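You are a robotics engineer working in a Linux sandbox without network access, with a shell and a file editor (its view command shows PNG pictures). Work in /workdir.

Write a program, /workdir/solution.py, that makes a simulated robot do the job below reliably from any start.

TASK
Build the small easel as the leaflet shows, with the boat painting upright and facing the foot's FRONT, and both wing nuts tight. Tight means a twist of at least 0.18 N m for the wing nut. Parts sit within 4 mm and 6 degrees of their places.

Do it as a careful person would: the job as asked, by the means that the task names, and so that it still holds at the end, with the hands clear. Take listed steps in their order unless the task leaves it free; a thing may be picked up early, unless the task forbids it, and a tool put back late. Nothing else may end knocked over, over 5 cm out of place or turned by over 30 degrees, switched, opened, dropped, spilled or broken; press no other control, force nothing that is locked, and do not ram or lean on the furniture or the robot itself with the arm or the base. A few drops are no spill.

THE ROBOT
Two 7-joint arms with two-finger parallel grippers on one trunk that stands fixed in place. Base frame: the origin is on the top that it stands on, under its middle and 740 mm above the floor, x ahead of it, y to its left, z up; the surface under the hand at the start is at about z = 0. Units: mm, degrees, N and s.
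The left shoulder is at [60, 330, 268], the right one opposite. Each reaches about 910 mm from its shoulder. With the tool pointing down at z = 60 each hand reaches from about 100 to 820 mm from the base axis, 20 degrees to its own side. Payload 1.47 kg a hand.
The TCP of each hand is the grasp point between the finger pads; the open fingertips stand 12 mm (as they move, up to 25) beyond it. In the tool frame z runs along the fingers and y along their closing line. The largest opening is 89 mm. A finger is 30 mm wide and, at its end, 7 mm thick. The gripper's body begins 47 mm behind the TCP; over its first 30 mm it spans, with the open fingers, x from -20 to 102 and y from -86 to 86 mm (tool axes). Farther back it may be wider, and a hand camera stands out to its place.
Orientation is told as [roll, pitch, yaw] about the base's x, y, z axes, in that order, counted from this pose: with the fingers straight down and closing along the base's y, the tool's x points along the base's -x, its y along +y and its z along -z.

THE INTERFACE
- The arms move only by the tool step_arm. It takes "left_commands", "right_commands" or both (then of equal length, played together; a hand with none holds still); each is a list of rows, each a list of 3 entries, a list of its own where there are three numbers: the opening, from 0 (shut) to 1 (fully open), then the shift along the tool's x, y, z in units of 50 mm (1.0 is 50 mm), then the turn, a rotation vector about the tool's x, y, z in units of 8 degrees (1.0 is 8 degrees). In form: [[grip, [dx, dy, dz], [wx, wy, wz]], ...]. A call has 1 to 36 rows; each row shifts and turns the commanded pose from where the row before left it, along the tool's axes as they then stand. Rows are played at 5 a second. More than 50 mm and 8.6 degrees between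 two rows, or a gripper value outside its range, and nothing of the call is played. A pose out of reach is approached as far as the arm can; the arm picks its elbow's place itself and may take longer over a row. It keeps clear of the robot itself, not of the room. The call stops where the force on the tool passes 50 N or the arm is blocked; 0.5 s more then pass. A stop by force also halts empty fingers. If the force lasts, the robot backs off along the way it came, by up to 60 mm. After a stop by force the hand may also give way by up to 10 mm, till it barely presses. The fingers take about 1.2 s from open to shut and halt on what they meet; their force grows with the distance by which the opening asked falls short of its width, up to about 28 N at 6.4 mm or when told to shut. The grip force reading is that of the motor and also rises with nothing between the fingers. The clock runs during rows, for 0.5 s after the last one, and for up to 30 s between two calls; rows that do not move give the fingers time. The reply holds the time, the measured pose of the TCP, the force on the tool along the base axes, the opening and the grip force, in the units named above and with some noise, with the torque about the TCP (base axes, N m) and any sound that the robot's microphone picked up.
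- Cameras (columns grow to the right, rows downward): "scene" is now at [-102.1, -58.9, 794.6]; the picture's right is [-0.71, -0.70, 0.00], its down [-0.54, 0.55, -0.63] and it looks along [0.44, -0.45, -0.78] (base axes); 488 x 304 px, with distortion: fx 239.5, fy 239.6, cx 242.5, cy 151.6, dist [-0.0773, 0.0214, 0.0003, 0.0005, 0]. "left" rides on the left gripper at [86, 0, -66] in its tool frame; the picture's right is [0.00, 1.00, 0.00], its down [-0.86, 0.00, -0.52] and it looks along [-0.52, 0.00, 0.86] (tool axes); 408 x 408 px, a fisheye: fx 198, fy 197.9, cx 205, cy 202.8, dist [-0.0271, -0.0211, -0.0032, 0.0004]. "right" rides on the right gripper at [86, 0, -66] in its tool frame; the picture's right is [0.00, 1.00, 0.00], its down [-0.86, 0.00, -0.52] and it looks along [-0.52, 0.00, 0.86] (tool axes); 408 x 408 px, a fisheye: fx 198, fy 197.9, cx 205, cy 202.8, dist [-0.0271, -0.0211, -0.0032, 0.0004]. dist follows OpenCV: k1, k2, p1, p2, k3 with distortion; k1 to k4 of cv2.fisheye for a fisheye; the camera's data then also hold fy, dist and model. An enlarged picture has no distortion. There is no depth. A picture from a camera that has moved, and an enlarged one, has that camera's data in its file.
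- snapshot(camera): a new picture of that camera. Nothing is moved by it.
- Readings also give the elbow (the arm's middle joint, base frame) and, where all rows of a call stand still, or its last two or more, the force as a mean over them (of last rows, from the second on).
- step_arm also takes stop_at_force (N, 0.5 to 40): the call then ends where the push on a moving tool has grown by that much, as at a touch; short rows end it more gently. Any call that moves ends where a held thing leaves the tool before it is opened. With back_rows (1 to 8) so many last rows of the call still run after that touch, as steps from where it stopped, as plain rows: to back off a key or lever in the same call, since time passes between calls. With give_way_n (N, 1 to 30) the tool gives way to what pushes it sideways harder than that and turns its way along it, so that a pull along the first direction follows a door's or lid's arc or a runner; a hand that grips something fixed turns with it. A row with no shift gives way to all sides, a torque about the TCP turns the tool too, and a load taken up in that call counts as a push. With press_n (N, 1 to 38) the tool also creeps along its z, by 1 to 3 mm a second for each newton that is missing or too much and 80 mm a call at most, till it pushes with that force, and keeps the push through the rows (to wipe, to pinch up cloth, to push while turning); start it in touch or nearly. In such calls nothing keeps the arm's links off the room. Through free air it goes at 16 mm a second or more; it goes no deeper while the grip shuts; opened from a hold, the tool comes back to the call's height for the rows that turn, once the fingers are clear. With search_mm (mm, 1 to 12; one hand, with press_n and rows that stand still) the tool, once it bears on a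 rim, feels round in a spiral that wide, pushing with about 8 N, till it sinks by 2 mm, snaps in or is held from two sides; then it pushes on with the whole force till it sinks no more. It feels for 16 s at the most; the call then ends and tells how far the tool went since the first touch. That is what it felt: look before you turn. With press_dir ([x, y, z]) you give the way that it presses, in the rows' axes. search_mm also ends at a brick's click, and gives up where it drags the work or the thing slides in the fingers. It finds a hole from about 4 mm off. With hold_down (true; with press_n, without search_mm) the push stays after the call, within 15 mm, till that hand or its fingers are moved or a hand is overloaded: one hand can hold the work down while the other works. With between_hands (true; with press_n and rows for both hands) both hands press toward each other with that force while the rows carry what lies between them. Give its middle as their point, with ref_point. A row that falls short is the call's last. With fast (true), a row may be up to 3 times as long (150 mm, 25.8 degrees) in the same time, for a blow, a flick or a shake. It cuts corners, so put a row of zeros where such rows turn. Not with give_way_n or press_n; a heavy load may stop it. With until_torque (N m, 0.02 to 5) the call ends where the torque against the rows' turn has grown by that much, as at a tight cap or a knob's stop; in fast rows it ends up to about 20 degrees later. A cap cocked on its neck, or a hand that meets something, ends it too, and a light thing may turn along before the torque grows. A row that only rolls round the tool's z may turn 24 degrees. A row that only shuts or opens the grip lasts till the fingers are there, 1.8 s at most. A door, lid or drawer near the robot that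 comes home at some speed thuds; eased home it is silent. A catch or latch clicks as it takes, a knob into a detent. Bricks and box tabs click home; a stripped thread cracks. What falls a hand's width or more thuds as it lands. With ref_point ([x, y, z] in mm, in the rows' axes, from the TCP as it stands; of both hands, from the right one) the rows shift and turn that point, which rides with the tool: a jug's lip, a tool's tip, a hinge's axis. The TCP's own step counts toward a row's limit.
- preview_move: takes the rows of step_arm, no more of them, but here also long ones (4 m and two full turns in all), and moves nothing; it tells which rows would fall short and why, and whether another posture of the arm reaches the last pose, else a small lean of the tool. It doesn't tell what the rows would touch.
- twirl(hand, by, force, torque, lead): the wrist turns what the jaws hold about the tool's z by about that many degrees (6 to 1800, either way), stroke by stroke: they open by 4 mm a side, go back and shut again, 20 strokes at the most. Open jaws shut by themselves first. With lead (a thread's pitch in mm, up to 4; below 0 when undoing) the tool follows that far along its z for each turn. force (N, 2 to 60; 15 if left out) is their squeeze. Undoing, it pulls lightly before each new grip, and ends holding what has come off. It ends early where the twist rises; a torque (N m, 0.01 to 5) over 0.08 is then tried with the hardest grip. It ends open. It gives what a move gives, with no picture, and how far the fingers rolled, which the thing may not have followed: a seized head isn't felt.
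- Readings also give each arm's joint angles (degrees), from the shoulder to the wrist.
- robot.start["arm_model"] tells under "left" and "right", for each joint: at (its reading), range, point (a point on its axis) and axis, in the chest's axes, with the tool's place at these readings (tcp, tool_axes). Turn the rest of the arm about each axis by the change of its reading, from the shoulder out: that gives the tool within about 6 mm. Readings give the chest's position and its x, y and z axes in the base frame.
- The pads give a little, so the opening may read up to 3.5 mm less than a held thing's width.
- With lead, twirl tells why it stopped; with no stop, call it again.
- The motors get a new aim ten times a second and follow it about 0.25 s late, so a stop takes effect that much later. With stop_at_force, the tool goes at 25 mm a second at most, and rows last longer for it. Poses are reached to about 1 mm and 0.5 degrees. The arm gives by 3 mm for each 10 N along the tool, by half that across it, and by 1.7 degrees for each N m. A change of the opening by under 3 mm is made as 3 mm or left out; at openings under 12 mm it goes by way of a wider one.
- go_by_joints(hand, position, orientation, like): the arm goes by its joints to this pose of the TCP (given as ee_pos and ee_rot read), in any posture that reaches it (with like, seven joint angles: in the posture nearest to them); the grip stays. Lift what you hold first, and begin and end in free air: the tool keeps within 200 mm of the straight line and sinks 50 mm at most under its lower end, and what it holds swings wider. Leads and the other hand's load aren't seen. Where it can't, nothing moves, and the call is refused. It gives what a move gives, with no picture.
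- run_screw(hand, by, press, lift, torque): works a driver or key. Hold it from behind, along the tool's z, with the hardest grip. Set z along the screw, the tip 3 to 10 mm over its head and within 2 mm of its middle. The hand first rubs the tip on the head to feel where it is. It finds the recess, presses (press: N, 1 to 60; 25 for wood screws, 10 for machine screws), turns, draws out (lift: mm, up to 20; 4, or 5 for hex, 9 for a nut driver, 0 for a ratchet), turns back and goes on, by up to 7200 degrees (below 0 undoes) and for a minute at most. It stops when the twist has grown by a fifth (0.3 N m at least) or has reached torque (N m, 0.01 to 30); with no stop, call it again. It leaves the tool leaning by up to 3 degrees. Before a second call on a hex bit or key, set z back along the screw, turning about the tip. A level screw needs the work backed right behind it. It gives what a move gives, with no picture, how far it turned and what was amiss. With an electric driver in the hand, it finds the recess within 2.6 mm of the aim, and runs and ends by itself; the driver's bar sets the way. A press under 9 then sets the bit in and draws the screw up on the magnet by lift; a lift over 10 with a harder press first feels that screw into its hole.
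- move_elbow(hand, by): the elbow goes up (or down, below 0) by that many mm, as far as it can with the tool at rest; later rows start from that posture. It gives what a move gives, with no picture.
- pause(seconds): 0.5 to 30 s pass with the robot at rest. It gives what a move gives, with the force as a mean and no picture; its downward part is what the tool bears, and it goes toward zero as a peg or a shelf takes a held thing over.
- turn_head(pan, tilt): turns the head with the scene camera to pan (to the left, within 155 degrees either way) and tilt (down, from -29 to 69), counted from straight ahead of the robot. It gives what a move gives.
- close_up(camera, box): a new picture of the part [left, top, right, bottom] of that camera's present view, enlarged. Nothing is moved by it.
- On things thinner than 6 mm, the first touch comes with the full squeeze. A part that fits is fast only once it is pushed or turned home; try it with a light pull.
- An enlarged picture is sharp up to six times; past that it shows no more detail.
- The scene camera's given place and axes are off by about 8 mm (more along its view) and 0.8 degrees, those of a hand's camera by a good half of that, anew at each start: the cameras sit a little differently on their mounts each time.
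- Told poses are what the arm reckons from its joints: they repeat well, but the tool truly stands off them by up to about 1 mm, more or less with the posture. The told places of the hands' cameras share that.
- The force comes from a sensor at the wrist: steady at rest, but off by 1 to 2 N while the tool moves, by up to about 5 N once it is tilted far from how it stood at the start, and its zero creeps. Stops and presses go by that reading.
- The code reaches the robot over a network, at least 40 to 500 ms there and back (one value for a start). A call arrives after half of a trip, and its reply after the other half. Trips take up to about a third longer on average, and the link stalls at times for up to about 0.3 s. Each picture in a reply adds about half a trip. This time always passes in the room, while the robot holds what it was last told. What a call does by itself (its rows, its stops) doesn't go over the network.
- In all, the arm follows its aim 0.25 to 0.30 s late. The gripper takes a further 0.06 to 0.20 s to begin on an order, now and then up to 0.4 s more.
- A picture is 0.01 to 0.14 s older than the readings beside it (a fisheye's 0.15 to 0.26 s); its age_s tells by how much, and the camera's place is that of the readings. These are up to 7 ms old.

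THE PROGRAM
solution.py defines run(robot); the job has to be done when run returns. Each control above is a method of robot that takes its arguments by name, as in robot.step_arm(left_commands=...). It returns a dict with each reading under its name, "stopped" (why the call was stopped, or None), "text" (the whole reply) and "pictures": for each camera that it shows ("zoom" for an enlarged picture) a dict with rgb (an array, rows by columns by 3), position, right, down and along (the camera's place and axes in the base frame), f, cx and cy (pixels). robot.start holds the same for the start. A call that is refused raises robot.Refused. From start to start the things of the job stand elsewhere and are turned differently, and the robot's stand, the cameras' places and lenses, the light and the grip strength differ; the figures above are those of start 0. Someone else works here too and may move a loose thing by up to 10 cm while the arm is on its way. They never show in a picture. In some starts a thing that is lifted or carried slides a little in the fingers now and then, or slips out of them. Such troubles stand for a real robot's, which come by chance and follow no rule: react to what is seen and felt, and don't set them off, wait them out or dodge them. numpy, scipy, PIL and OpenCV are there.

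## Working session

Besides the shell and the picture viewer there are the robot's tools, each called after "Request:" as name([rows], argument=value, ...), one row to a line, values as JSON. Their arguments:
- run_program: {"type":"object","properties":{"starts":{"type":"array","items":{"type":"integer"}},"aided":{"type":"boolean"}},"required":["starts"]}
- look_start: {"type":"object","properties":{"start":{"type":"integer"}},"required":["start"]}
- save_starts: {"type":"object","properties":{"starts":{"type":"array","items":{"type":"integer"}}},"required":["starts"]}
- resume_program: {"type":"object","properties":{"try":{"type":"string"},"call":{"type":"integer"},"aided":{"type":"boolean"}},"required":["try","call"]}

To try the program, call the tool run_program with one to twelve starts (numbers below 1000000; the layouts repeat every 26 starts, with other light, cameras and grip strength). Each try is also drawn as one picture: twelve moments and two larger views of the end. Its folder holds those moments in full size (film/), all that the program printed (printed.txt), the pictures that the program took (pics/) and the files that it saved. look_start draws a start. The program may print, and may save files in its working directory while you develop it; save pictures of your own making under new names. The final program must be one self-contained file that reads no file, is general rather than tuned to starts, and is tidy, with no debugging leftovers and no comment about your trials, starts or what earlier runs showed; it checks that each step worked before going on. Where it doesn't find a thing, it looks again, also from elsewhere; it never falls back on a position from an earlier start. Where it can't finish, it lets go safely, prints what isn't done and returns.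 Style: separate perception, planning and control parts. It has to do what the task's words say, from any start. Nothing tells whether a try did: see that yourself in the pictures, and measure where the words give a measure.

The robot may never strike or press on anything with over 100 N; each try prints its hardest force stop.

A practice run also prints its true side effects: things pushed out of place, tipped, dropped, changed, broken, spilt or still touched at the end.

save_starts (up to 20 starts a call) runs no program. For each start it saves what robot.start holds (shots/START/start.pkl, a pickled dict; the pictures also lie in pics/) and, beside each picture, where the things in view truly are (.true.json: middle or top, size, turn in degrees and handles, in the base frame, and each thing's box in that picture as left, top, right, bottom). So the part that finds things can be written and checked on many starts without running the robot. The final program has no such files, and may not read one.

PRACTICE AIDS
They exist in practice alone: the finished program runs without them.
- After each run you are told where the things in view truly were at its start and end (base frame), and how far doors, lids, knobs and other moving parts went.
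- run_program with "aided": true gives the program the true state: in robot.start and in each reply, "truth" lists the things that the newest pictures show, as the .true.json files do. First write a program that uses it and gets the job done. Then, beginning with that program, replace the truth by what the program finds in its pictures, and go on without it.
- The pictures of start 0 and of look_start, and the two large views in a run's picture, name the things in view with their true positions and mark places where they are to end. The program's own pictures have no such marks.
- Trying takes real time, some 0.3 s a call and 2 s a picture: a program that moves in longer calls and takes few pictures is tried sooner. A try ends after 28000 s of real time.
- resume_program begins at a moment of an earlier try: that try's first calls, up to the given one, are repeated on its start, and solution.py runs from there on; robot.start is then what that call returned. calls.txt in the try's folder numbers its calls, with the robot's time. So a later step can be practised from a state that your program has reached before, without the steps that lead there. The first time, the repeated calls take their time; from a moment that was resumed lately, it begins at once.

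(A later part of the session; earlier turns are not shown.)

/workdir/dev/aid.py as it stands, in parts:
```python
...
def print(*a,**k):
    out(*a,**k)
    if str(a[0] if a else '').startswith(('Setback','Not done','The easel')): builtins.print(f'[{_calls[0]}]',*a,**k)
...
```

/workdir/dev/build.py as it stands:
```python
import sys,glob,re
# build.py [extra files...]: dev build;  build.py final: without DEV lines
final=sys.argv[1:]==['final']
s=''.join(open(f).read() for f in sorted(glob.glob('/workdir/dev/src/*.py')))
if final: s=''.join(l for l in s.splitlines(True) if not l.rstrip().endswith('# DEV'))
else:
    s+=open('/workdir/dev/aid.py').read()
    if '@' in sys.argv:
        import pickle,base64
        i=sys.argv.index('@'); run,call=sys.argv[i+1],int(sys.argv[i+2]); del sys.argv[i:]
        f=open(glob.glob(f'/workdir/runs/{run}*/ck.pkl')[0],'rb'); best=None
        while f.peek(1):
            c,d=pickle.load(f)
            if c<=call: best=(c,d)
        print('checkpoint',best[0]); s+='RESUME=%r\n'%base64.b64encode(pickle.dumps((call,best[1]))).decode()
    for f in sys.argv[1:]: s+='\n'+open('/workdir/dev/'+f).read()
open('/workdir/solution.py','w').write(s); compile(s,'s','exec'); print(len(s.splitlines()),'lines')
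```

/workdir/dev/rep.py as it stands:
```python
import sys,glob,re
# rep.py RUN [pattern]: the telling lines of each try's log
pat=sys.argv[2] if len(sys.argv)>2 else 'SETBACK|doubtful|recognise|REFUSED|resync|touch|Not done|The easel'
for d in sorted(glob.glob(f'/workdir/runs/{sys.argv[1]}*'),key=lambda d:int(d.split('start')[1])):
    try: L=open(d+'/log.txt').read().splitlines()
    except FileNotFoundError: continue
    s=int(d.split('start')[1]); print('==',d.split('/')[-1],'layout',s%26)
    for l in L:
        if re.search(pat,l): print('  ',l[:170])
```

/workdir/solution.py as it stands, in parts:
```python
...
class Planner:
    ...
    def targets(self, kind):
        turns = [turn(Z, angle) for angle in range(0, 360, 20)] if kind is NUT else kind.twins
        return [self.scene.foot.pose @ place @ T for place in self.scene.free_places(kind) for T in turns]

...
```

Request:
run_program(starts=[164,170,171,172,173,174,175,176,177,178,179,180])

```text
start 164: the program ran to its end; ended at 1217 s after 808 calls; force stops 0; side effects: none; picture: runs/064_start164/film.png
truly, at the start (base frame, mm): easel foot middle [575.0, -326.0, 22.0], turned 151.0 degrees; notched back rail middle [183.0, -9.0, 13.0], turned 150.0 degrees; easel upright middle [717.0, -394.0, 7.0], turned 137.0 degrees; dipper cup middle [129.0, -133.0, 16.0], turned 98.0 degrees; easel upright middle [731.0, -464.0, 7.0], turned 129.0 degrees; dipper cup middle [254.0, -152.0, 16.0], turned 127.0 degrees; easel ledge middle [829.0, -564.0, 11.0], turned 38.0 degrees; small boat painting middle [341.0, -256.0, 68.0], turned 129.0 degrees; canvas clamp middle [481.0, -163.0, 11.0], turned -134.0 degrees; head rail middle [388.0, -91.0, 6.0], turned -123.0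 degrees; wing nut middle [287.0, 8.0, 11.0], turned -133.0 degrees; wing nut middle [364.0, -23.0, 11.0], turned -157.0 degrees; leaflet middle [382.0, -531.0, 133.0], turned 133.0 degrees; canvas holder middle [341.0, -256.0, 15.0], turned 129.0 degrees
truly, at the end (base frame, mm): easel foot middle [578.0, -324.0, 22.0], turned 151.0 degrees; notched back rail middle [551.0, -372.0, 17.0], turned 151.0 degrees; easel upright middle [641.0, -354.0, 125.0], turned -31.0 degrees; dipper cup middle [687.0, -362.0, 58.0], turned -47.0 degrees; easel upright middle [520.0, -285.0, 125.0], turned 149.0 degrees; dipper cup middle [490.0, -249.0, 58.0], turned 157.0 degrees; easel ledge middle [587.0, -308.0, 55.0], turned 150.0 degrees; small boat painting middle [589.0, -305.0, 116.0], turned 150.0 degrees; canvas clamp middle [585.0, -312.0, 179.0], turned 150.0 degrees; head rail middle [580.0, -319.0, 227.0], turned 151.0 degrees; wing nut middle [641.0, -354.0, 243.0], turned -120.0 degrees; wing nut middle [520.0, -286.0, 243.0], turned -112.0 degrees; leaflet middle [382.0, -531.0, 133.0], turned 133.0 degrees
[808] The easel is built, and both wing nuts are tight.

start 170: the program ran to its end; ended at 1476 s after 898 calls; force stops 0; side effects: none; picture: runs/064_start170/film.png
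truly, at the start (base frame, mm): easel foot middle [570.0, -256.0, 22.0], turned -172.0 degrees; notched back rail middle [389.0, -9.0, 13.0], turned -121.0 degrees; easel upright middle [695.0, -352.0, 7.0], turned 137.0 degrees; dipper cup middle [546.0, 33.0, 16.0], turned -132.0 degrees; easel upright middle [722.0, -409.0, 7.0], turned 138.0 degrees; dipper cup middle [432.0, -350.0, 16.0], turned -26.0 degrees; easel ledge middle [773.0, -505.0, 11.0], turned -153.0 degrees; small boat painting middle [301.0, -177.0, 68.0], turned 122.0 degrees; canvas clamp middle [652.0, -103.0, 11.0], turned -47.0 degrees; head rail middle [427.0, -88.0, 6.0], turned -131.0 degrees; wing nut middle [411.0, 121.0, 11.0], turned -169.0 degrees; wing nut middle [368.0, 70.0, 11.0], turned -132.0 degrees; leaflet middle [411.0, -587.0, 133.0], turned 138.0 degrees; canvas holder middle [301.0, -177.0, 15.0], turned 122.0 degrees
truly, at the end (base frame, mm): easel foot middle [533.0, -233.0, 22.0], turned 165.0 degrees; notched back rail middle [519.0, -286.0, 17.0], turned 165.0 degrees; easel upright middle [602.0, -247.0, 125.0], turned 164.0 degrees; dipper cup middle [429.0, -185.0, 58.0], turned 160.0 degrees; easel upright middle [467.0, -211.0, 125.0], turned 163.0 degrees; dipper cup middle [648.0, -242.0, 58.0], turned -77.0 degrees; easel ledge middle [538.0, -216.0, 55.0], turned 165.0 degrees; small boat painting middle [539.0, -212.0, 116.0], turned 165.0 degrees; canvas clamp middle [537.0, -220.0, 179.0], turned 165.0 degrees; head rail middle [535.0, -229.0, 227.0], turned 165.0 degrees; wing nut middle [467.0, -211.0, 243.0], turned -142.0 degrees; wing nut middle [602.0, -247.0, 243.0], turned -145.0 degrees; leaflet middle [411.0, -587.0, 133.0], turned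 138.0 degrees
[272] Setback: the ledge is not between the fingers.
[741] Setback: the dipper cup has moved between the fingers.
[898] The easel is built, and both wing nuts are tight.

start 171: the program ran to its end; ended at 1560 s after 903 calls; force stops 0; side effects: none; picture: runs/064_start171/film.png
truly, at the start (base frame, mm): easel foot middle [578.0, -311.0, 22.0], turned -133.0 degrees; notched back rail middle [402.0, -37.0, 13.0], turned -133.0 degrees; easel upright middle [717.0, -386.0, 7.0], turned 148.0 degrees; dipper cup middle [171.0, -78.0, 16.0], turned -174.0 degrees; easel upright middle [710.0, -537.0, 7.0], turned 135.0 degrees; dipper cup middle [286.0, -30.0, 16.0], turned -48.0 degrees; easel ledge middle [784.0, -634.0, 11.0], turned 47.0 degrees; small boat painting middle [340.0, -288.0, 68.0], turned 127.0 degrees; canvas clamp middle [481.0, -184.0, 11.0], turned -128.0 degrees; head rail middle [404.0, -142.0, 6.0], turned -139.0 degrees; wing nut middle [399.0, 63.0, 11.0], turned -143.0 degrees; wing nut middle [350.0, 32.0, 9.0], turned 103.0 degrees; leaflet middle [361.0, -608.0, 133.0], turned 133.0 degrees; canvas holder middle [340.0, -288.0, 15.0], turned 127.0 degrees
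truly, at the end (base frame, mm): easel foot middle [581.0, -312.0, 22.0], turned -134.0 degrees; notched back rail middle [621.0, -350.0, 17.0], turned -134.0 degrees; easel upright middle [529.0, -359.0, 125.0], turned -135.0 degrees; dipper cup middle [487.0, -378.0, 58.0], turned 23.0 degrees; easel upright middle [625.0, -258.0, 125.0], turned -135.0 degrees; dipper cup middle [644.0, -215.0, 58.0], turned -40.0 degrees; easel ledge middle [568.0, -299.0, 55.0], turned -134.0 degrees; small boat painting middle [566.0, -297.0, 116.0], turned -133.0 degrees; canvas clamp middle [571.0, -302.0, 179.0], turned -134.0 degrees; head rail middle [577.0, -307.0, 227.0], turned -134.0 degrees; wing nut middle [625.0, -258.0, 243.0], turned -127.0 degrees; wing nut middle [529.0, -359.0, 243.0], turned 56.0 degrees; canvas holder middle [340.0, -288.0, 15.0], turned 127.0 degrees
[175] Setback: the wing nut has moved between the fingers.
[237] Setback: the wing nut is not between the fingers.
[903] The easel is built, and both wing nuts are tight.

start 172: the program ran to its end; ended at 1403 s after 871 calls; force stops 0; side effects: none; picture: runs/064_start172/film.png
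truly, at the start (base frame, mm): easel foot middle [613.0, -380.0, 22.0], turned -59.0 degrees; notched back rail middle [442.0, -113.0, 13.0], turned 27.0 degrees; easel upright middle [741.0, -461.0, 7.0], turned 137.0 degrees; dipper cup middle [646.0, -185.0, 16.0], turned -57.0 degrees; easel upright middle [800.0, -479.0, 7.0], turned 137.0 degrees; dipper cup middle [356.0, 26.0, 16.0], turned 32.0 degrees; easel ledge middle [835.0, -592.0, 11.0], turned -121.0 degrees; small boat painting middle [369.0, -319.0, 68.0], turned 139.0 degrees; canvas clamp middle [509.0, -222.0, 11.0], turned -131.0 degrees; head rail middle [246.0, -191.0, 6.0], turned 30.0 degrees; wing nut middle [442.0, -7.0, 9.0], turned 139.0 degrees; wing nut middle [355.0, -59.0, 9.0], turned -30.0 degrees; leaflet middle [443.0, -643.0, 133.0], turned 143.0 degrees; canvas holder middle [369.0, -319.0, 15.0], turned 139.0 degrees
truly, at the end (base frame, mm): easel foot middle [612.0, -381.0, 22.0], turned -59.0 degrees; notched back rail middle [659.0, -353.0, 17.0], turned 121.0 degrees; easel upright middle [572.0, -324.0, 125.0], turned -61.0 degrees; dipper cup middle [536.0, -294.0, 58.0], turned -95.0 degrees; easel upright middle [644.0, -443.0, 125.0], turned -60.0 degrees; dipper cup middle [652.0, -490.0, 58.0], turned -32.0 degrees; easel ledge middle [597.0, -390.0, 55.0], turned -59.0 degrees; small boat painting middle [594.0, -392.0, 116.0], turned -59.0 degrees; canvas clamp middle [600.0, -388.0, 179.0], turned -59.0 degrees; head rail middle [608.0, -384.0, 227.0], turned -58.0 degrees; wing nut middle [572.0, -324.0, 243.0], turned -128.0 degrees; wing nut middle [644.0, -443.0, 243.0], turned 49.0 degrees; leaflet middle [443.0, -643.0, 133.0], turned 143.0 degrees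; canvas holder middle [369.0, -319.0, 15.0], turned 139.0 degrees
[174] Setback: the back rail is not where it was.
[871] The easel is built, and both wing nuts are tight.

start 173: the program ran to its end; ended at 1392 s after 783 calls; force stops 0; side effects: none; picture: runs/064_start173/film.png
truly, at the start (base frame, mm): easel foot middle [514.0, -213.0, 22.0], turned 45.0 degrees; notched back rail middle [324.0, 50.0, 13.0], turned -142.0 degrees; easel upright middle [628.0, -288.0, 7.0], turned 138.0 degrees; dipper cup middle [188.0, 96.0, 16.0], turned 49.0 degrees; easel upright middle [665.0, -325.0, 7.0], turned 135.0 degrees; dipper cup middle [306.0, 231.0, 16.0], turned -57.0 degrees; easel ledge middle [775.0, -396.0, 11.0], turned -116.0 degrees; small boat painting middle [231.0, -91.0, 68.0], turned 103.0 degrees; canvas clamp middle [424.0, -20.0, 11.0], turned -132.0 degrees; head rail middle [618.0, -102.0, 6.0], turned -37.0 degrees; wing nut middle [438.0, 94.0, 9.0], turned -137.0 degrees; wing nut middle [250.0, 67.0, 11.0], turned -88.0 degrees; leaflet middle [408.0, -493.0, 133.0], turned 156.0 degrees; canvas holder middle [231.0, -91.0, 15.0], turned 103.0 degrees
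truly, at the end (base frame, mm): easel foot middle [516.0, -214.0, 22.0], turned 45.0 degrees; notched back rail middle [477.0, -175.0, 17.0], turned -135.0 degrees; easel upright middle [470.0, -267.0, 125.0], turned 43.0 degrees; dipper cup middle [610.0, -149.0, 58.0], turned 43.0 degrees; easel upright middle [569.0, -169.0, 125.0], turned -137.0 degrees; dipper cup middle [450.0, -308.0, 58.0], turned -150.0 degrees; easel ledge middle [529.0, -227.0, 55.0], turned 45.0 degrees; small boat painting middle [531.0, -229.0, 116.0], turned 45.0 degrees; canvas clamp middle [526.0, -224.0, 179.0], turned 45.0 degrees; head rail middle [520.0, -218.0, 227.0], turned 45.0 degrees; wing nut middle [470.0, -267.0, 243.0], turned -104.0 degrees; wing nut middle [569.0, -169.0, 243.0], turned -105.0 degrees; leaflet middle [408.0, -493.0, 133.0], turned 156.0 degrees
[783] The easel is built, and both wing nuts are tight.

start 174: the program ran to its end; ended at 1122 s after 739 calls; force stops 0; side effects: none; picture: runs/064_start174/film.png
truly, at the start (base frame, mm): easel foot middle [572.0, -278.0, 22.0], turned 153.0 degrees; notched back rail middle [418.0, -3.0, 13.0], turned 49.0 degrees; easel upright middle [692.0, -358.0, 7.0], turned 137.0 degrees; dipper cup middle [274.0, -16.0, 16.0], turned 71.0 degrees; easel upright middle [766.0, -376.0, 7.0], turned 140.0 degrees; dipper cup middle [167.0, -160.0, 16.0], turned -51.0 degrees; easel ledge middle [821.0, -495.0, 11.0], turned 68.0 degrees; small boat painting middle [322.0, -194.0, 68.0], turned 163.0 degrees; canvas clamp middle [534.0, -88.0, 11.0], turned -136.0 degrees; head rail middle [452.0, -62.0, 6.0], turned -133.0 degrees; wing nut middle [385.0, 93.0, 11.0], turned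 -136.0 degrees; wing nut middle [358.0, 18.0, 11.0], turned -94.0 degrees; leaflet middle [446.0, -521.0, 133.0], turned 141.0 degrees; canvas holder middle [322.0, -194.0, 15.0], turned 163.0 degrees
truly, at the end (base frame, mm): easel foot middle [572.0, -275.0, 22.0], turned 153.0 degrees; notched back rail middle [547.0, -324.0, 17.0], turned -27.0 degrees; easel upright middle [512.0, -239.0, 125.0], turned 151.0 degrees; dipper cup middle [481.0, -204.0, 58.0], turned 104.0 degrees; easel upright middle [636.0, -303.0, 125.0], turned -29.0 degrees; dipper cup middle [683.0, -310.0, 58.0], turned -179.0 degrees; easel ledge middle [580.0, -260.0, 55.0], turned 153.0 degrees; small boat painting middle [583.0, -257.0, 116.0], turned 153.0 degrees; canvas clamp middle [579.0, -263.0, 179.0], turned 152.0 degrees; head rail middle [574.0, -271.0, 227.0], turned 153.0 degrees; wing nut middle [513.0, -239.0, 243.0], turned -115.0 degrees; wing nut middle [636.0, -303.0, 243.0], turned -117.0 degrees; leaflet middle [446.0, -521.0, 133.0], turned 141.0 degrees
[739] The easel is built, and both wing nuts are tight.

start 175: the program ran to its end; ended at 1517 s after 954 calls; force stops 0; side effects: none; picture: runs/064_start175/film.png
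truly, at the start (base frame, mm): easel foot middle [622.0, -222.0, 22.0], turned 145.0 degrees; notched back rail middle [322.0, 132.0, 13.0], turned -141.0 degrees; easel upright middle [710.0, -348.0, 7.0], turned 135.0 degrees; dipper cup middle [438.0, 60.0, 16.0], turned 141.0 degrees; easel upright middle [736.0, -395.0, 7.0], turned 135.0 degrees; dipper cup middle [308.0, -64.0, 16.0], turned -111.0 degrees; easel ledge middle [742.0, -510.0, 11.0], turned -125.0 degrees; small boat painting middle [363.0, -180.0, 68.0], turned 130.0 degrees; canvas clamp middle [513.0, -84.0, 11.0], turned -155.0 degrees; head rail middle [442.0, -39.0, 6.0], turned -135.0 degrees; wing nut middle [410.0, 134.0, 11.0], turned -153.0 degrees; wing nut middle [309.0, 32.0, 11.0], turned -135.0 degrees; leaflet middle [370.0, -561.0, 133.0], turned 132.0 degrees; canvas holder middle [363.0, -180.0, 15.0], turned 130.0 degrees
truly, at the end (base frame, mm): easel foot middle [625.0, -220.0, 22.0], turned 145.0 degrees; notched back rail middle [592.0, -265.0, 17.0], turned 145.0 degrees; easel upright middle [571.0, -176.0, 125.0], turned -36.0 degrees; dipper cup middle [544.0, -138.0, 58.0], turned 103.0 degrees; easel upright middle [684.0, -256.0, 125.0], turned -37.0 degrees; dipper cup middle [728.0, -268.0, 58.0], turned 127.0 degrees; easel ledge middle [635.0, -205.0, 55.0], turned 145.0 degrees; small boat painting middle [637.0, -203.0, 116.0], turned 145.0 degrees; canvas clamp middle [632.0, -209.0, 179.0], turned 145.0 degrees; head rail middle [627.0, -216.0, 227.0], turned 146.0 degrees; wing nut middle [684.0, -256.0, 243.0], turned -104.0 degrees; wing nut middle [571.0, -176.0, 243.0], turned -107.0 degrees; leaflet middle [370.0, -561.0, 133.0], turned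 132.0 degrees
[166] Setback: the arm was stopped on its way: stopped (right hand): the held thing left the tool; the commanded pose is now the measured one.
[865] Setback: out of place: painting.
[954] The easel is built, and both wing nuts are tight.

start 176: the program ran to its end; ended at 1182 s after 743 calls; force stops 0; side effects: none; picture: runs/064_start176/film.png
truly, at the start (base frame, mm): easel foot middle [532.0, -280.0, 22.0], turned 127.0 degrees; notched back rail middle [651.0, -132.0, 13.0], turned 120.0 degrees; easel upright middle [714.0, -315.0, 7.0], turned 126.0 degrees; dipper cup middle [225.0, 104.0, 16.0], turned -47.0 degrees; easel upright middle [745.0, -386.0, 7.0], turned 135.0 degrees; dipper cup middle [180.0, 45.0, 16.0], turned -55.0 degrees; easel ledge middle [835.0, -466.0, 11.0], turned 73.0 degrees; small boat painting middle [291.0, -167.0, 68.0], turned 114.0 degrees; canvas clamp middle [503.0, -65.0, 11.0], turned -145.0 degrees; head rail middle [418.0, -18.0, 6.0], turned -146.0 degrees; wing nut middle [432.0, 116.0, 11.0], turned -159.0 degrees; wing nut middle [341.0, 65.0, 11.0], turned -96.0 degrees; leaflet middle [395.0, -522.0, 133.0], turned 143.0 degrees; canvas holder middle [291.0, -167.0, 15.0], turned 114.0 degrees
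truly, at the end (base frame, mm): easel foot middle [535.0, -279.0, 22.0], turned 127.0 degrees; notched back rail middle [491.0, -312.0, 17.0], turned 127.0 degrees; easel upright middle [580.0, -332.0, 125.0], turned -54.0 degrees; dipper cup middle [483.0, -176.0, 58.0], turned -43.0 degrees; easel upright middle [497.0, -221.0, 125.0], turned 125.0 degrees; dipper cup middle [620.0, -358.0, 58.0], turned -89.0 degrees; easel ledge middle [549.0, -269.0, 55.0], turned 127.0 degrees; small boat painting middle [552.0, -267.0, 116.0], turned 127.0 degrees; canvas clamp middle [546.0, -271.0, 179.0], turned 127.0 degrees; head rail middle [538.0, -277.0, 227.0], turned 128.0 degrees; wing nut middle [497.0, -221.0, 243.0], turned -99.0 degrees; wing nut middle [580.0, -332.0, 243.0], turned -123.0 degrees; leaflet middle [395.0, -522.0, 133.0], turned 143.0 degrees
[743] The easel is built, and both wing nuts are tight.

start 177: the program ran to its end; ended at 1555 s after 1011 calls; force stops 0; side effects: none; picture: runs/064_start177/film.png
truly, at the start (base frame, mm): easel foot middle [630.0, -195.0, 22.0], turned -46.0 degrees; notched back rail middle [182.0, -92.0, 13.0], turned -24.0 degrees; easel upright middle [708.0, -336.0, 7.0], turned 144.0 degrees; dipper cup middle [203.0, 13.0, 16.0], turned -52.0 degrees; easel upright middle [725.0, -411.0, 7.0], turned 135.0 degrees; dipper cup middle [332.0, 123.0, 16.0], turned 112.0 degrees; easel ledge middle [818.0, -476.0, 11.0], turned 66.0 degrees; small boat painting middle [368.0, -212.0, 68.0], turned 150.0 degrees; canvas clamp middle [498.0, -81.0, 11.0], turned -138.0 degrees; head rail middle [391.0, -33.0, 6.0], turned -127.0 degrees; wing nut middle [421.0, 101.0, 11.0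], turned -149.0 degrees; wing nut middle [316.0, 26.0, 11.0], turned -104.0 degrees; leaflet middle [509.0, -557.0, 133.0], turned 138.0 degrees; canvas holder middle [368.0, -212.0, 15.0], turned 150.0 degrees
truly, at the end (base frame, mm): easel foot middle [629.0, -198.0, 22.0], turned -47.0 degrees; notched back rail middle [669.0, -160.0, 17.0], turned -47.0 degrees; easel upright middle [578.0, -150.0, 125.0], turned -49.0 degrees; dipper cup middle [690.0, -295.0, 58.0], turned -147.0 degrees; easel upright middle [673.0, -252.0, 125.0], turned -48.0 degrees; dipper cup middle [536.0, -128.0, 58.0], turned 101.0 degrees; easel ledge middle [615.0, -210.0, 55.0], turned -47.0 degrees; small boat painting middle [612.0, -212.0, 116.0], turned -47.0 degrees; canvas clamp middle [619.0, -207.0, 179.0], turned -47.0 degrees; head rail middle [626.0, -202.0, 227.0], turned 134.0 degrees; wing nut middle [578.0, -150.0, 243.0], turned -96.0 degrees; wing nut middle [673.0, -252.0, 243.0], turned -118.0 degrees; canvas holder middle [368.0, -212.0, 15.0], turned 150.0 degrees; leaflet middle [509.0, -557.0, 133.0], turned 138.0 degrees
[300] Setback: the ledge has moved between the fingers.
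[816] Setback: the arm was stopped on its way: stopped (right hand): the held thing left the tool; the commanded pose is now the measured one.
[879] Setback: the dipper cup is not between the fingers.
[1011] The easel is built, and both wing nuts are tight.

start 178: the program ran to its end; ended at 1357 s after 832 calls; force stops 0; side effects: none; picture: runs/064_start178/film.png
truly, at the start (base frame, mm): easel foot middle [615.0, -349.0, 22.0], turned 55.0 degrees; notched back rail middle [640.0, -43.0, 13.0], turned 136.0 degrees; easel upright middle [755.0, -400.0, 7.0], turned 134.0 degrees; dipper cup middle [302.0, -148.0, 16.0], turned 14.0 degrees; easel upright middle [806.0, -447.0, 7.0], turned 128.0 degrees; dipper cup middle [387.0, 64.0, 16.0], turned 94.0 degrees; easel ledge middle [820.0, -600.0, 11.0], turned 24.0 degrees; small boat painting middle [426.0, -244.0, 68.0], turned 133.0 degrees; canvas clamp middle [571.0, -158.0, 11.0], turned -131.0 degrees; head rail middle [313.0, -262.0, 6.0], turned -45.0 degrees; wing nut middle [495.0, 49.0, 11.0], turned -178.0 degrees; wing nut middle [448.0, -75.0, 11.0], turned -144.0 degrees; leaflet middle [422.0, -574.0, 133.0], turned 132.0 degrees; canvas holder middle [426.0, -244.0, 15.0], turned 133.0 degrees
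truly, at the end (base frame, mm): easel foot middle [616.0, -349.0, 22.0], turned 54.0 degrees; notched back rail middle [572.0, -317.0, 17.0], turned 54.0 degrees; easel upright middle [580.0, -409.0, 125.0], turned -128.0 degrees; dipper cup middle [567.0, -454.0, 58.0], turned -95.0 degrees; easel upright middle [661.0, -296.0, 125.0], turned -127.0 degrees; dipper cup middle [699.0, -271.0, 58.0], turned 96.0 degrees; easel ledge middle [631.0, -360.0, 55.0], turned 54.0 degrees; small boat painting middle [634.0, -362.0, 116.0], turned 55.0 degrees; canvas clamp middle [628.0, -357.0, 179.0], turned 54.0 degrees; head rail middle [621.0, -352.0, 227.0], turned -125.0 degrees; wing nut middle [580.0, -409.0, 243.0], turned -132.0 degrees; wing nut middle [661.0, -296.0, 243.0], turned -117.0 degrees; leaflet middle [422.0, -574.0, 133.0], turned 132.0 degrees; canvas holder middle [426.0, -244.0, 15.0], turned 133.0 degrees
[157] Setback: the back rail has moved.
[832] The easel is built, and both wing nuts are tight.

start 179: the program ran to its end; ended at 1306 s after 763 calls; force stops 0; side effects: none; picture: runs/064_start179/film.png
truly, at the start (base frame, mm): easel foot middle [562.0, -285.0, 22.0], turned 126.0 degrees; notched back rail middle [388.0, -52.0, 13.0], turned 76.0 degrees; easel upright middle [629.0, -439.0, 7.0], turned 135.0 degrees; dipper cup middle [346.0, 123.0, 16.0], turned -121.0 degrees; easel upright middle [746.0, -421.0, 7.0], turned 133.0 degrees; dipper cup middle [185.0, -124.0, 16.0], turned -133.0 degrees; easel ledge middle [813.0, -501.0, 11.0], turned -122.0 degrees; small boat painting middle [323.0, -241.0, 68.0], turned 122.0 degrees; canvas clamp middle [603.0, -101.0, 11.0], turned 138.0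 degrees; head rail middle [170.0, 49.0, 6.0], turned 9.0 degrees; wing nut middle [403.0, 89.0, 11.0], turned 178.0 degrees; wing nut middle [307.0, 12.0, 11.0], turned -81.0 degrees; canvas holder middle [323.0, -241.0, 15.0], turned 122.0 degrees; leaflet middle [362.0, -532.0, 133.0], turned 129.0 degrees
truly, at the end (base frame, mm): easel foot middle [565.0, -282.0, 22.0], turned 126.0 degrees; notched back rail middle [521.0, -314.0, 17.0], turned 126.0 degrees; easel upright middle [529.0, -223.0, 125.0], turned 124.0 degrees; dipper cup middle [516.0, -179.0, 58.0], turned 174.0 degrees; easel upright middle [610.0, -336.0, 125.0], turned -55.0 degrees; dipper cup middle [649.0, -362.0, 58.0], turned 109.0 degrees; easel ledge middle [580.0, -271.0, 55.0], turned 126.0 degrees; small boat painting middle [583.0, -269.0, 116.0], turned 126.0 degrees; canvas clamp middle [577.0, -274.0, 179.0], turned 126.0 degrees; head rail middle [570.0, -280.0, 227.0], turned -54.0 degrees; wing nut middle [610.0, -336.0, 243.0], turned 55.0 degrees; wing nut middle [529.0, -223.0, 243.0], turned -105.0 degrees; leaflet middle [362.0, -532.0, 133.0], turned 129.0 degrees
[763] The easel is built, and both wing nuts are tight.

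start 180: the program ran to its end; ended at 1430 s after 891 calls; force stops 0; side effects: none; picture: runs/064_start180/film.png
truly, at the start (base frame, mm): easel foot middle [588.0, -291.0, 22.0], turned 133.0 degrees; notched back rail middle [445.0, 63.0, 13.0], turned -44.0 degrees; easel upright middle [659.0, -440.0, 7.0], turned 142.0 degrees; dipper cup middle [284.0, 44.0, 16.0], turned 63.0 degrees; easel upright middle [695.0, -503.0, 7.0], turned 136.0 degrees; dipper cup middle [155.0, -72.0, 16.0], turned 100.0 degrees; easel ledge middle [795.0, -529.0, 11.0], turned 52.0 degrees; small boat painting middle [366.0, -304.0, 68.0], turned 161.0 degrees; canvas clamp middle [495.0, -161.0, 11.0], turned 46.0 degrees; head rail middle [375.0, -115.0, 6.0], turned -151.0 degrees; wing nut middle [384.0, 42.0, 11.0], turned -146.0 degrees; wing nut middle [291.0, -77.0, 11.0], turned -91.0 degrees; leaflet middle [373.0, -602.0, 133.0], turned 123.0 degrees; canvas holder middle [366.0, -304.0, 15.0], turned 161.0 degrees
truly, at the end (base frame, mm): easel foot middle [644.0, -258.0, 22.0], turned 131.0 degrees; notched back rail middle [602.0, -294.0, 17.0], turned -49.0 degrees; easel upright middle [601.0, -202.0, 125.0], turned -51.0 degrees; dipper cup middle [733.0, -329.0, 58.0], turned -22.0 degrees; easel upright middle [694.0, -307.0, 125.0], turned -50.0 degrees; dipper cup middle [585.0, -158.0, 58.0], turned 113.0 degrees; easel ledge middle [657.0, -246.0, 55.0], turned 131.0 degrees; small boat painting middle [660.0, -243.0, 116.0], turned 131.0 degrees; canvas clamp middle [654.0, -249.0, 179.0], turned 131.0 degrees; head rail middle [646.0, -254.0, 227.0], turned 131.0 degrees; wing nut middle [693.0, -307.0, 243.0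], turned -120.0 degrees; wing nut middle [601.0, -202.0, 243.0], turned -101.0 degrees; leaflet middle [373.0, -602.0, 133.0], turned 123.0 degrees; canvas holder middle [366.0, -304.0, 15.0], turned 161.0 degrees
[199] Setback: the foot is not where it was.
[891] The easel is built, and both wing nuts are tight.
```

```bash
cd /workdir/dev; python rep.py 064 'SETBACK|doubtful|recognise|REFUSED|touch|dip |hub|fallen' | cut -c1-150; echo; python - <<'E'
import glob,re,collections
c=collections.defaultdict(list)
for d in sorted(glob.glob('/workdir/runs/064_*')):
    k=None;n=0
    for l in open(d+'/log.txt'):
        m=re.match(r'\[\d+\] plan (\D+) \d',l)
        if m:
            if k and n: c[k].append(n)
            k,n=m[1],0
        if re.match(r'\[\d+\] down',l): n+=1
    if k and n: c[k].append(n)
for k,v in c.items(): print(k,dict(collections.Counter(v)))
E
```

```text
== 064_start164 layout 8
      recognise [('dipper cup', 0, 0.72)] -> none
      recognise [('dipper cup', 0, 0.7), ('dipper cup', 0, 0.61)] -> none
      recognise [('dipper cup', 0, 0.69)] -> none
      recognise [('dipper cup', 0, 0.57)] -> none
   [229] dip 1 0 0.98
== 064_start170 layout 14
   [170] dip 1 0 1.2
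   [272] SETBACK the ledge is not between the fingers stopped in row 4 (right hand): the held thing left the tool; the commanded pose is now the measu
   [304] fallen ledge 0.82 3 (array([ 599., -527.,   11.]), array([ 0., -0.,  1.]))
   [741] SETBACK the dipper cup has moved between the fingers None [533.9  37.7  47. ] 58.9
   doubtful dipper cup 0.12
   [774] fallen dipper cup 0.75 3 (array([501.,  68.,  16.]), array([-0., -0.,  1.]))
== 064_start171 layout 15
      recognise [('dipper cup', 0, 0.86)] -> none
   [175] SETBACK the wing nut has moved between the fingers None [354.7  32.6  25.9] 59.0
   doubtful wing nut 0.0
   [212] fallen wing nut 0.8 3 (array([317.,  78.,   8.]), array([ 0.35,  0.94, -0.  ]))
   [237] SETBACK the wing nut is not between the fingers None [295.7  74.6  26.8] 16.6
   [267] fallen wing nut 0.62 3 (array([296.,  74.,  11.]), array([-0.,  0.,  1.]))
   [299] dip 1 0 2.23
   [308] dip 1 0.6 -0.22
== 064_start172 layout 16
   [174] SETBACK the back rail is not where it was None [ 442.3 -111.7   84.2] 46.4
   doubtful back rail 0.04
   [210] fallen back rail 0.89 3 (array([ 403., -175.,   13.]), array([ 0., -0.,  1.]))
   [242] dip 1 0 1.03
== 064_start173 layout 17
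   [195] dip 1 0 0.3
== 064_start174 layout 18
   [143] dip 1 0 -0.03
== 064_start175 layout 19
      recognise [('dipper cup', 0, 0.73)] -> none
   [166] SETBACK the arm was stopped on its way: stopped (right hand): the held thing left the tool; the commanded pose is now the measured one stoppe
   [203] fallen back rail 0.73 3 (array([525., -69.,   8.]), array([ 0.,  1., -0.]))
   [285] dip 1 0 0.74
   [865] SETBACK out of place: painting None [ 610.4 -346.4  378.4] 88.4
      recognise [('painting', 0, 1.0), ('painting', 0, 1.0), ('painting', 0, 1.0)] -> none
== 064_start176 layout 20
   [138] dip 1 0 0.47
== 064_start177 layout 21
   [171] dip 1 0 0.06
   REFUSED [ -6.  15.   0. 110. -61.  -7. -95.] [  -2.   10.    0.  116. -120.  -36.  -91.]
   [300] SETBACK the ledge has moved between the fingers None [ 846.1 -516.5   29.2] 88.8
   doubtful ledge 0.35
   [334] fallen ledge 0.81 2 (array([ 868., -461.,   11.]), array([0., 0., 1.]))
   [816] SETBACK the arm was stopped on its way: stopped (right hand): the held thing left the tool; the commanded pose is now the measured one stoppe
   [844] fallen dipper cup 0.82 2 (array([519., -53.,  16.]), array([-0., -0.,  1.]))
   [879] SETBACK the dipper cup is not between the fingers stopped in row 4 (right hand): the held thing left the tool; the commanded pose is now the 
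   [907] fallen dipper cup 0.79 2 (array([519., -53.,  16.]), array([-0.,  0.,  1.]))
== 064_start178 layout 22
   [157] SETBACK the back rail has moved None [603.3  -9.8  84. ] 48.3
   doubtful ledge 0.1
   [197] fallen ledge 0.75 3 (array([234.,  40.,  11.]), array([0., 0., 1.]))
   [229] dip -1 0 0.48
== 064_start179 layout 23
   [143] dip 1 0 0.5
== 064_start180 layout 24
      recognise [('dipper cup', 0, 0.61)] -> none
   [199] SETBACK the foot is not where it was None [ 547.4 -328.4   82.7] 16.1
   doubtful foot 0.19
   [249] fallen foot 0.79 3 (array([ 640., -259.,   22.]), array([0., 0., 1.]))
   [283] dip 1 0 0.96

back rail {1: 12}
upright {1: 23, 4: 1}
ledge {1: 12}
painting {1: 12}
canvas clamp {1: 12}
head rail {1: 12}
wing nut {1: 24}
dipper cup {1: 24}
```

```bash
cd /workdir/dev; grep -E "^final|SETBACK|painting" ../runs/064_start175/log.txt | cut -c1-150
```

```text
[166] SETBACK the arm was stopped on its way: stopped (right hand): the held thing left the tool; the commanded pose is now the measured one stopped (
[414] plan painting 1.0 1.45 38 [ 20. -20.   0. 144.  11.  60.  64.] [11. 36.  0. 68.  7. 83. 45.]
[421] sight#36 painting sup 0.84 n 183 [-0.8   0.39 -0.05 -0.   -0.    0.13]
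[427] sight#37 painting sup 0.91 n 112 [ 0.2   0.11 -0.21  0.02  0.02 -0.36]
[445] hold#39 painting sup 0.98 n 91 [-0.17  0.05  0.   -0.07  0.33 -0.03]
[451] hold#40 painting sup 0.98 n 92 [-0.67  0.05 -0.05  0.03  0.15 -0.11]
[456] sight#41 painting sup 0.93 n 201 [ 0.27 -0.48 -0.11 -0.03 -0.05 -0.14]
final canvas clamp 4 0.9 645 [ 0.4  0.3 -0.3 -0.1  0.   0.1] False
final head rail 4 0.92 570 [ 0.5  0.7  0.6 -0.1  0.2  0.5] False
final ledge 4 0.84 611 [ 0.3  0.1 -0.2  0.  -0.  -0. ] False
final upright 4 0.88 431 [-0.2 -0.1 -0.6 -0.2  0.  -0.1] False
final upright 4 0.89 404 [ 0.1 -0.3 -0.3 -0.1  0.2 -0.2] False
final painting 4 0.85 239 [-12.9  -0.9   0.3   0.3  -0.2   0.6] False
final wing nut 4 0.84 544 [  1.1   0.7  -5.1  -0.   -0.  109.2] False
final wing nut 4 0.84 594 [ -0.1   0.7  -5.2  -0.    0.  108. ] False
final dipper cup 4 0.78 285 [ 0.4 -0.2 -0.8  0.2  0.   0. ] False
final dipper cup 4 0.8 295 [ 1.2  0.2 -0.5  0.   0.1  0. ] False
final back rail 4 0.79 551 [ 0.2  0.3  0.1 -0.1 -0.1  0. ] False
Setback: out of place: painting.
[865] SETBACK out of place: painting None [ 610.4 -346.4  378.4] 88.4
   recognise [('painting', 0, 1.0), ('painting', 0, 1.0), ('painting', 0, 1.0)] -> none
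final canvas clamp 4 0.86 568 [ 0.   0.6 -0.  -0.   0.1 -0. ] False
final head rail 4 0.93 559 [ 0.2  0.3  0.2 -0.1  0.2  0.7] False
final ledge 4 0.54 669 [-0.1  0.3 -0.3 -0.  -0.   0.1] False
final upright 4 0.9 384 [-0.3 -0.3 -0.2 -0.2 -0.  -0.2] False
final upright 4 0.91 354 [-0.2 -0.1 -0.4 -0.1  0.2 -0.3] False
final wing nut 4 0.84 608 [  0.8   0.7  -5.2   0.    0.  111.1] False
final wing nut 4 0.85 641 [ -0.4   0.8  -5.1  -0.    0.  108.9] False
final dipper cup 4 0.78 243 [-0.2 -0.1 -1.   0.   0.1 -0. ] False
final dipper cup 4 0.63 267 [ 0.9  0.8 -0.  -0.   0.   0. ] False
final back rail 4 0.83 538 [ 0.3  0.2 -0.2 -0.2 -0.  -0.1] False
final painting 4 0.98 383 [-0.4  0.5  0.9 -0.2  0.1 -0. ] False
final canvas clamp 4 0.89 650 [ 0.4  0.4 -0.1 -0.  -0.   0. ] False
final head rail 4 0.95 583 [ 0.4  0.6  0.6 -0.1  0.1  0.7] False
final ledge 4 0.87 588 [ 0.3  0.2 -0.   0.  -0.   0.1] False
final upright 4 0.9 457 [-0.4  0.2 -0.8 -0.2  0.1 -0.3] False
final upright 4 0.9 428 [ 0.1 -0.2 -0.2 -0.1  0.2 -0.1] False
final wing nut 4 0.86 621 [  1.1   0.8  -4.8   0.    0.  111. ] False
final wing nut 4 0.82 575 [ -0.1   1.   -4.9  -0.    0.  108. ] False
final dipper cup 4 0.71 264 [ 0.3  0.  -0.7  0.2  0.   0. ] False
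final dipper cup 4 0.77 281 [ 1.2  0.3 -0.4  0.   0.1  0. ] False
final back rail 4 0.82 560 [ 0.2  0.2  0.2 -0.2 -0.   0. ] False
final painting 4 0.83 227 [-0.6 -0.3  1.   0.   0.   0.1] False
```

```bash
cd /workdir/dev; cp ../solution.py /tmp/dev_064.py; cp -r src /tmp/src_064; python build.py final; cp ../solution.py /tmp/final.py; python -m pyflakes /tmp/final.py 2>&1 | head; awk '{ if (length($0)>120) n++; if (length($0)>130) m++ } END {print n, m}' /tmp/final.py; python - <<'E'
import ast,re,collections
s=open('/tmp/final.py').read(); t=ast.parse(s)
words=collections.Counter(re.findall(r'\w+',s))
for n in ast.walk(t):
    if isinstance(n,(ast.FunctionDef,ast.ClassDef)) and words[n.name]<2: print('unused def',n.name)
    if isinstance(n,ast.FunctionDef):
        st={x.id for x in ast.walk(n) if isinstance(x,ast.Name) and isinstance(x.ctx,ast.Store)}|{a.arg for a in n.args.args}
        ld={x.id for x in ast.walk(n) if isinstance(x,ast.Name) and isinstance(x.ctx,ast.Load)}
        u=st-ld-{'_','self','cls'}
        if u: print('unused in',n.name,u)
for n in t.body:
    if isinstance(n,ast.Assign):
        for x in ast.walk(n.targets[0]):
            if isinstance(x,ast.Name) and words[x.id]<2: print('unused const',x.id)
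    if isinstance(n,(ast.Import,ast.ImportFrom)):
        for a in n.names:
            if words[(a.asname or a.name)]<2: print('unused import',a.name)
st={x.attr for x in ast.walk(t) if isinstance(x,ast.Attribute) and isinstance(x.ctx,ast.Store)}; ld={x.attr for x in ast.walk(t) if isinstance(x,ast.Attribute) and isinstance(x.ctx,ast.Load)}
print('attrs',st-ld)
E
for f in src/*.py; do awk -v f=$f 'length($0)>120 && $0 !~ /# DEV$/ {print f":"NR": "$0}' $f; done
```

```text
2674 lines
python3.13: No module named pyflakes
67 14
unused def __add__
unused def __getitem__
unused in pull {'stopped'}
unused in confirm {'angle'}
attrs set()
src/b_shapes.py:35:         offsets = np.einsum('mnk,nkj->mnj', self.frames[:, None, :3, 3] - other.frames[:, :3, 3], other.frames[:, :3, :3])
src/c_catalogue.py:63:     """Grasps that close along x and lean toward y or -y, with the fingertips' lower (1) or upper (-1) corner at the point."""
src/c_catalogue.py:137:         kind.rolled += [replace(grasp, tool=twin @ inverse(lying) @ grasp.tool) for grasp in across for twin in kind.twins]
src/c_catalogue.py:172:         return sum((pinches(points, X, 20, [lean], [depth], cost) for cost, (lean, depth) in enumerate(zip(leans, depths))), [])
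src/c_catalogue.py:181:     shape.add_hull(np.vstack([box_corners(box(-85, 85, -19.5, -13.5, 12, 18)), box_corners(box(-85, 85, -17, -16, 19, 21))]))
src/c_catalogue.py:187:                 for grasp in pinches(along_x((x, -x), 0, 6), Y, 54, [lean], [4 - abs(lean) / 3.6], x / 40 + abs(lean) / 15)]
src/c_catalogue.py:249:     shape = Shape().add_blocks([box(-60, 60, -30, 30, 0, 7), box(-60, 60, 9.5, 20, 7, 29), box(-60, 60, -20, -9.5, 7, 29)])
src/c_catalogue.py:265: RAIL, UPRIGHT, LEDGE, CLAMP, HEAD_RAIL = map(rollable, (make_rail(), make_upright(), make_ledge(), make_clamp(), make_head_rail()))
src/d_vision.py:205:         weight = trust / (1 + (misses / np.maximum(width, 0.8 / scale)) ** 2) ** 2 / noise ** 2 * min(1, 100 / len(scale))
src/e_search.py:68:     present, absent = (np.c_[np.argwhere(cells) - 170, np.full(cells.sum(), height)] for cells in (covered > 0, (away > near) & (away < far)))
src/e_search.py:87:         return Thing(self.kind, shift(z=self.height) @ self.kind.resting(self.x, self.y, self.yaw + turned, self.rest), ROUGH)
src/e_search.py:104:         self.grid = np.stack(np.meshgrid(*(np.arange(*span, self.CELL) for span in area[:2]), 0.0, indexing='ij'), -1)[:, :, 0]
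src/e_search.py:122:                 weight = cv2.erode(weight.astype(np.float32), np.ones((5, 5))) * unit(view.camera[:3, 3] - few)[..., 2] ** 4
src/e_search.py:132:         """The cells within the outline of the largest light patch, which is the table's top, and those well inside it."""
src/e_search.py:134:         patches = cv2.morphologyEx(np.uint8(light > np.percentile(light, 93) - 0.27), cv2.MORPH_OPEN, np.ones((5, 5), np.uint8))
src/e_search.py:150:             score = score + cv2.filter2D(self.layer(marks.cue, height + lift), -1, kernel, borderType=cv2.BORDER_CONSTANT)
src/e_search.py:164:                 found.append(Guess(kind, rest, *self.grid[(*cell,)][:2], yaws[scores[(slice(None), *cell)].argmax()], best[(*cell,)]))
src/e_search.py:179:     """Measure a thing. The sides of a long loose part would also fit if it had been pushed along, so that is tried too."""
src/e_search.py:185:     pushed = [fit_shape(thing.kind.shape, pose(axes[:, 0] * way) @ fit.pose, views, [14, 1.5, 1.5, 0.5, 1, 1], pivot, others)
src/e_search.py:188:     return best if best.support > fit.support + 0.04 and best.points > 0.7 * fit.points and apart(best.pose, fit.pose)[0] > 3 else fit
src/e_search.py:227:     found = TableMap(views, box(x - 300, x + 300, y - 300, y + 300, 0, 0)).guesses(LEAFLET, 0.42, yaw + np.arange(-6, 7))
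src/e_search.py:240:             merit = fit.merit + 0.5 * guess.score - 0.08 * (guess.rest > 0) + 0.25 * np.log1p(fit.points) * (guess.kind in WOODEN)
src/e_search.py:257:     z, a, b = linprog([1, 0, 0], -np.c_[np.ones(len(offsets)), offsets[:, :2]], -heights, bounds=[(0, None), (-1, 1), (-1, 1)]).x
src/e_search.py:262:     """The poses to try for a thing that may have fallen: in each rest and turn, flat on the table and on what lies there."""
src/e_search.py:283:             return fit_shape(kind.shape, T, views, spread, pose(apply(T, kind.shape.middle)) @ turn(Z, guess.yaw), scene.around())
src/f_kinematics.py:67:         links = [(shoulder, shoulder + 75 * inward[:, 1]), (waist, waist - 60 * inward[:, 1]), (waist, shoulder + 250 * upper),
src/g_planning.py:50:     """The back rail's poses as it hangs tipped over its slots, dips an edge in, pushes the foot square and is righted."""
src/g_planning.py:52:     steps = np.vstack([(15, -2.2, 34), np.linspace((15, -2.2, 10), (15, 1.8, 10), 5), np.linspace((12.5, 1.9, 10), (0, 2.4, 10), 6)])
src/g_planning.py:75:     """A part's turn in a rehearsal: a planner for the scene as it would be then, the part's double in it, and the cost."""
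src/g_planning.py:131:         return sum((thing.kind.shape.boxes.at(thing.pose, thing.doubt) for thing in self.scene if thing not in without), TABLE)
src/g_planning.py:160:         return q if reached.all() and steady and self.allowed(q).all() and self.arm_room(q, obstacles).min() > 0 else None
src/g_planning.py:164:         return self.tool_room(tools, bulk, obstacles).min() > 3 and self.can_follow(tools, posture, obstacles) is not None
src/g_planning.py:199:         tools = np.array([pose(Z * rise - share * reach + aside * np.cross(Z, unit(reach))) @ tool for rise, share, aside in steps])
src/g_planning.py:208:         lengths = np.linalg.norm(nodes[:, None] - nodes, axis=2) + 0.3 * np.linalg.norm(places[:, None] - places, axis=2) + 15
src/g_planning.py:210:             halfway = self.chain.forward((nodes[:, None] + nodes).reshape(-1, 7) / 2)[0][:, :3, 3].reshape(len(nodes), -1, 3)
src/g_planning.py:259:         key = method.__name__, (tool.round(2) + 0).tobytes(), hash(obstacles.frames.tobytes() + obstacles.radii.tobytes())
src/g_planning.py:265:         """The jaws' opening, the posture over the thing and a cost for taking hold in this pose; None if it won't do."""
src/g_planning.py:358:             best = min(filter(None, map(self.fitting, self.scene.loose(kind))), key=lambda transfer: transfer.cost, default=None)
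src/g_planning.py:371:             double = transfer.thing if transfer else min(scene.loose(kind), key=lambda thing: np.linalg.norm(thing.middle - self.chain.shoulder))
src/g_planning.py:388:         easel = sum((part.shape.boxes.at(self.scene.foot.pose @ part.places, 15) for part in (LEDGE, UPRIGHT)), self.trunk)
src/g_planning.py:403:         grasps = [pick[0] for pick in itertools.islice(self.picks(thing, kind.grasps + kind.carries, self.obstacles([thing])), 30)]
src/g_planning.py:405:         if not any(grasp.cost + effort < cost for grasp in kind.grasps for _, _, effort in later.placings(kind, grasp, targets, obstacles)):
src/g_planning.py:411:             transfer = self.transfer(thing, [spot @ twin for twin in kind.twins], grasps) if onward < min(cost, least) else None
src/g_planning.py:449:         for grasp, opening, hover, effort in itertools.islice(self.picks(thing, thing.kind.pulls, self.obstacles([thing])), 8):
src/g_planning.py:494:         return moving.at(line(thing.pose, pull.target, 20), 10) + thing.kind.shape.boxes.at(pull.target, self.FINGER_ROOM)
src/g_planning.py:499:         transfer = self.handing_over(thing) or self.carrying(thing, outlook, outlook.cost - 3) or self.pulling(thing, outlook)
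src/g_planning.py:500:         if transfer or outlook.planner.pulling(outlook.double, outlook) or (outlook.cost < np.inf and not thing.kind.pulls):
src/g_planning.py:503:         in_the_way = [other for other in outlooks if other is not thing and other.kind.shape.boxes.at(other.pose).gaps(room).min() < 0]
src/g_planning.py:504:         return next(filter(None, (self.carrying(other, outlooks[other], 2 * self.AWKWARD, room) for other in in_the_way)), None)
src/g_planning.py:531:         good = (self.tool_room(tools, bulk, obstacles) > self.ROOM) & (capsules(eyes[:, :3, 3], near, 4).gaps(self.things()) > 0)
src/h_control.py:30:         return pose(self._read('ee_pos'), Rotation.from_euler('xyz', self._read('ee_rot'), degrees=True).as_matrix() @ TOOL_DOWN)
src/h_control.py:68:             stopped = self._move(self.robot.step_arm, **{f'{self.hand}_commands': rows[first:first + self.ROWS_A_CALL]}, **options)
src/h_control.py:74:         """Lead the tool through the poses. The rows start from the pose last aimed at, which is finer than the arm's steps."""
src/i_worker2.py:24:         """Look over the table from above, round by round, till nothing is missing; each time from a little elsewhere."""
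src/i_worker2.py:67:             if self.visit((corners.min(0) + corners.max(0)) / 2, distance, (50, 35), bearings=side + np.array([0, -20, 20])):
src/i_worker2.py:90:             return sorted((guess for kind in kinds for guess in table.guesses(kind, least)), key=lambda guess: -guess.score)
src/i_worker2.py:97:         """Look closely at the likeliest spots for the missing ones of the kinds, which may have fallen onto the known things."""
src/i_worker2.py:104:             first = next((guess for guess in guesses if guess.kind in self.scene.missing() and not guess.overlaps(taken)), None)
src/i_worker2.py:135:                 if side and self.visit(thing.middle, 430, (35, 25), bearings=bearing(side * thing.pose[:3, 1]) + np.array([0, -30, 30, -55, 55])):
src/j_job.py:41:         spots = [apply(host.pose, point) + box_corners(box(-20, 20, -20, 20, -20, 14)) for host, points in sockets for point in points]
src/j_job.py:56:             fit = fit_shape(shape, host.pose, views, [2.5, 2.5, 1, 0.3, 0.3, 0.8], pivot, self.scene.around(host, self.held))
src/j_job.py:118:         """Lower the held part to so far beyond this pose, or till it meets something; tells how far above the pose it is."""
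src/j_job.py:126:         """Start the back rail in its close slots edge first, given room; tells its seat then and how far above that it is."""
src/j_job.py:129:         sides = [side for side in (1, -1) if self.planner.is_open(tipping(seat, side) @ self.hold.tool, arm.posture, self.bulk, obstacles)]
src/j_job.py:145:         """Lower the held part onto its seat, and tell its pose; where it lands on a rim instead, feel round in a spiral."""
src/j_job.py:191:         stopped = arm.follow([axis @ turn(Z, -angle) @ inverse(axis) @ arm.aim for angle in angles], press_n=3, until_torque=0.07)
src/j_job.py:197:         """Let go of the nut, turn back by half a turn and grip its wings again, a little higher if the hub was caught."""
```

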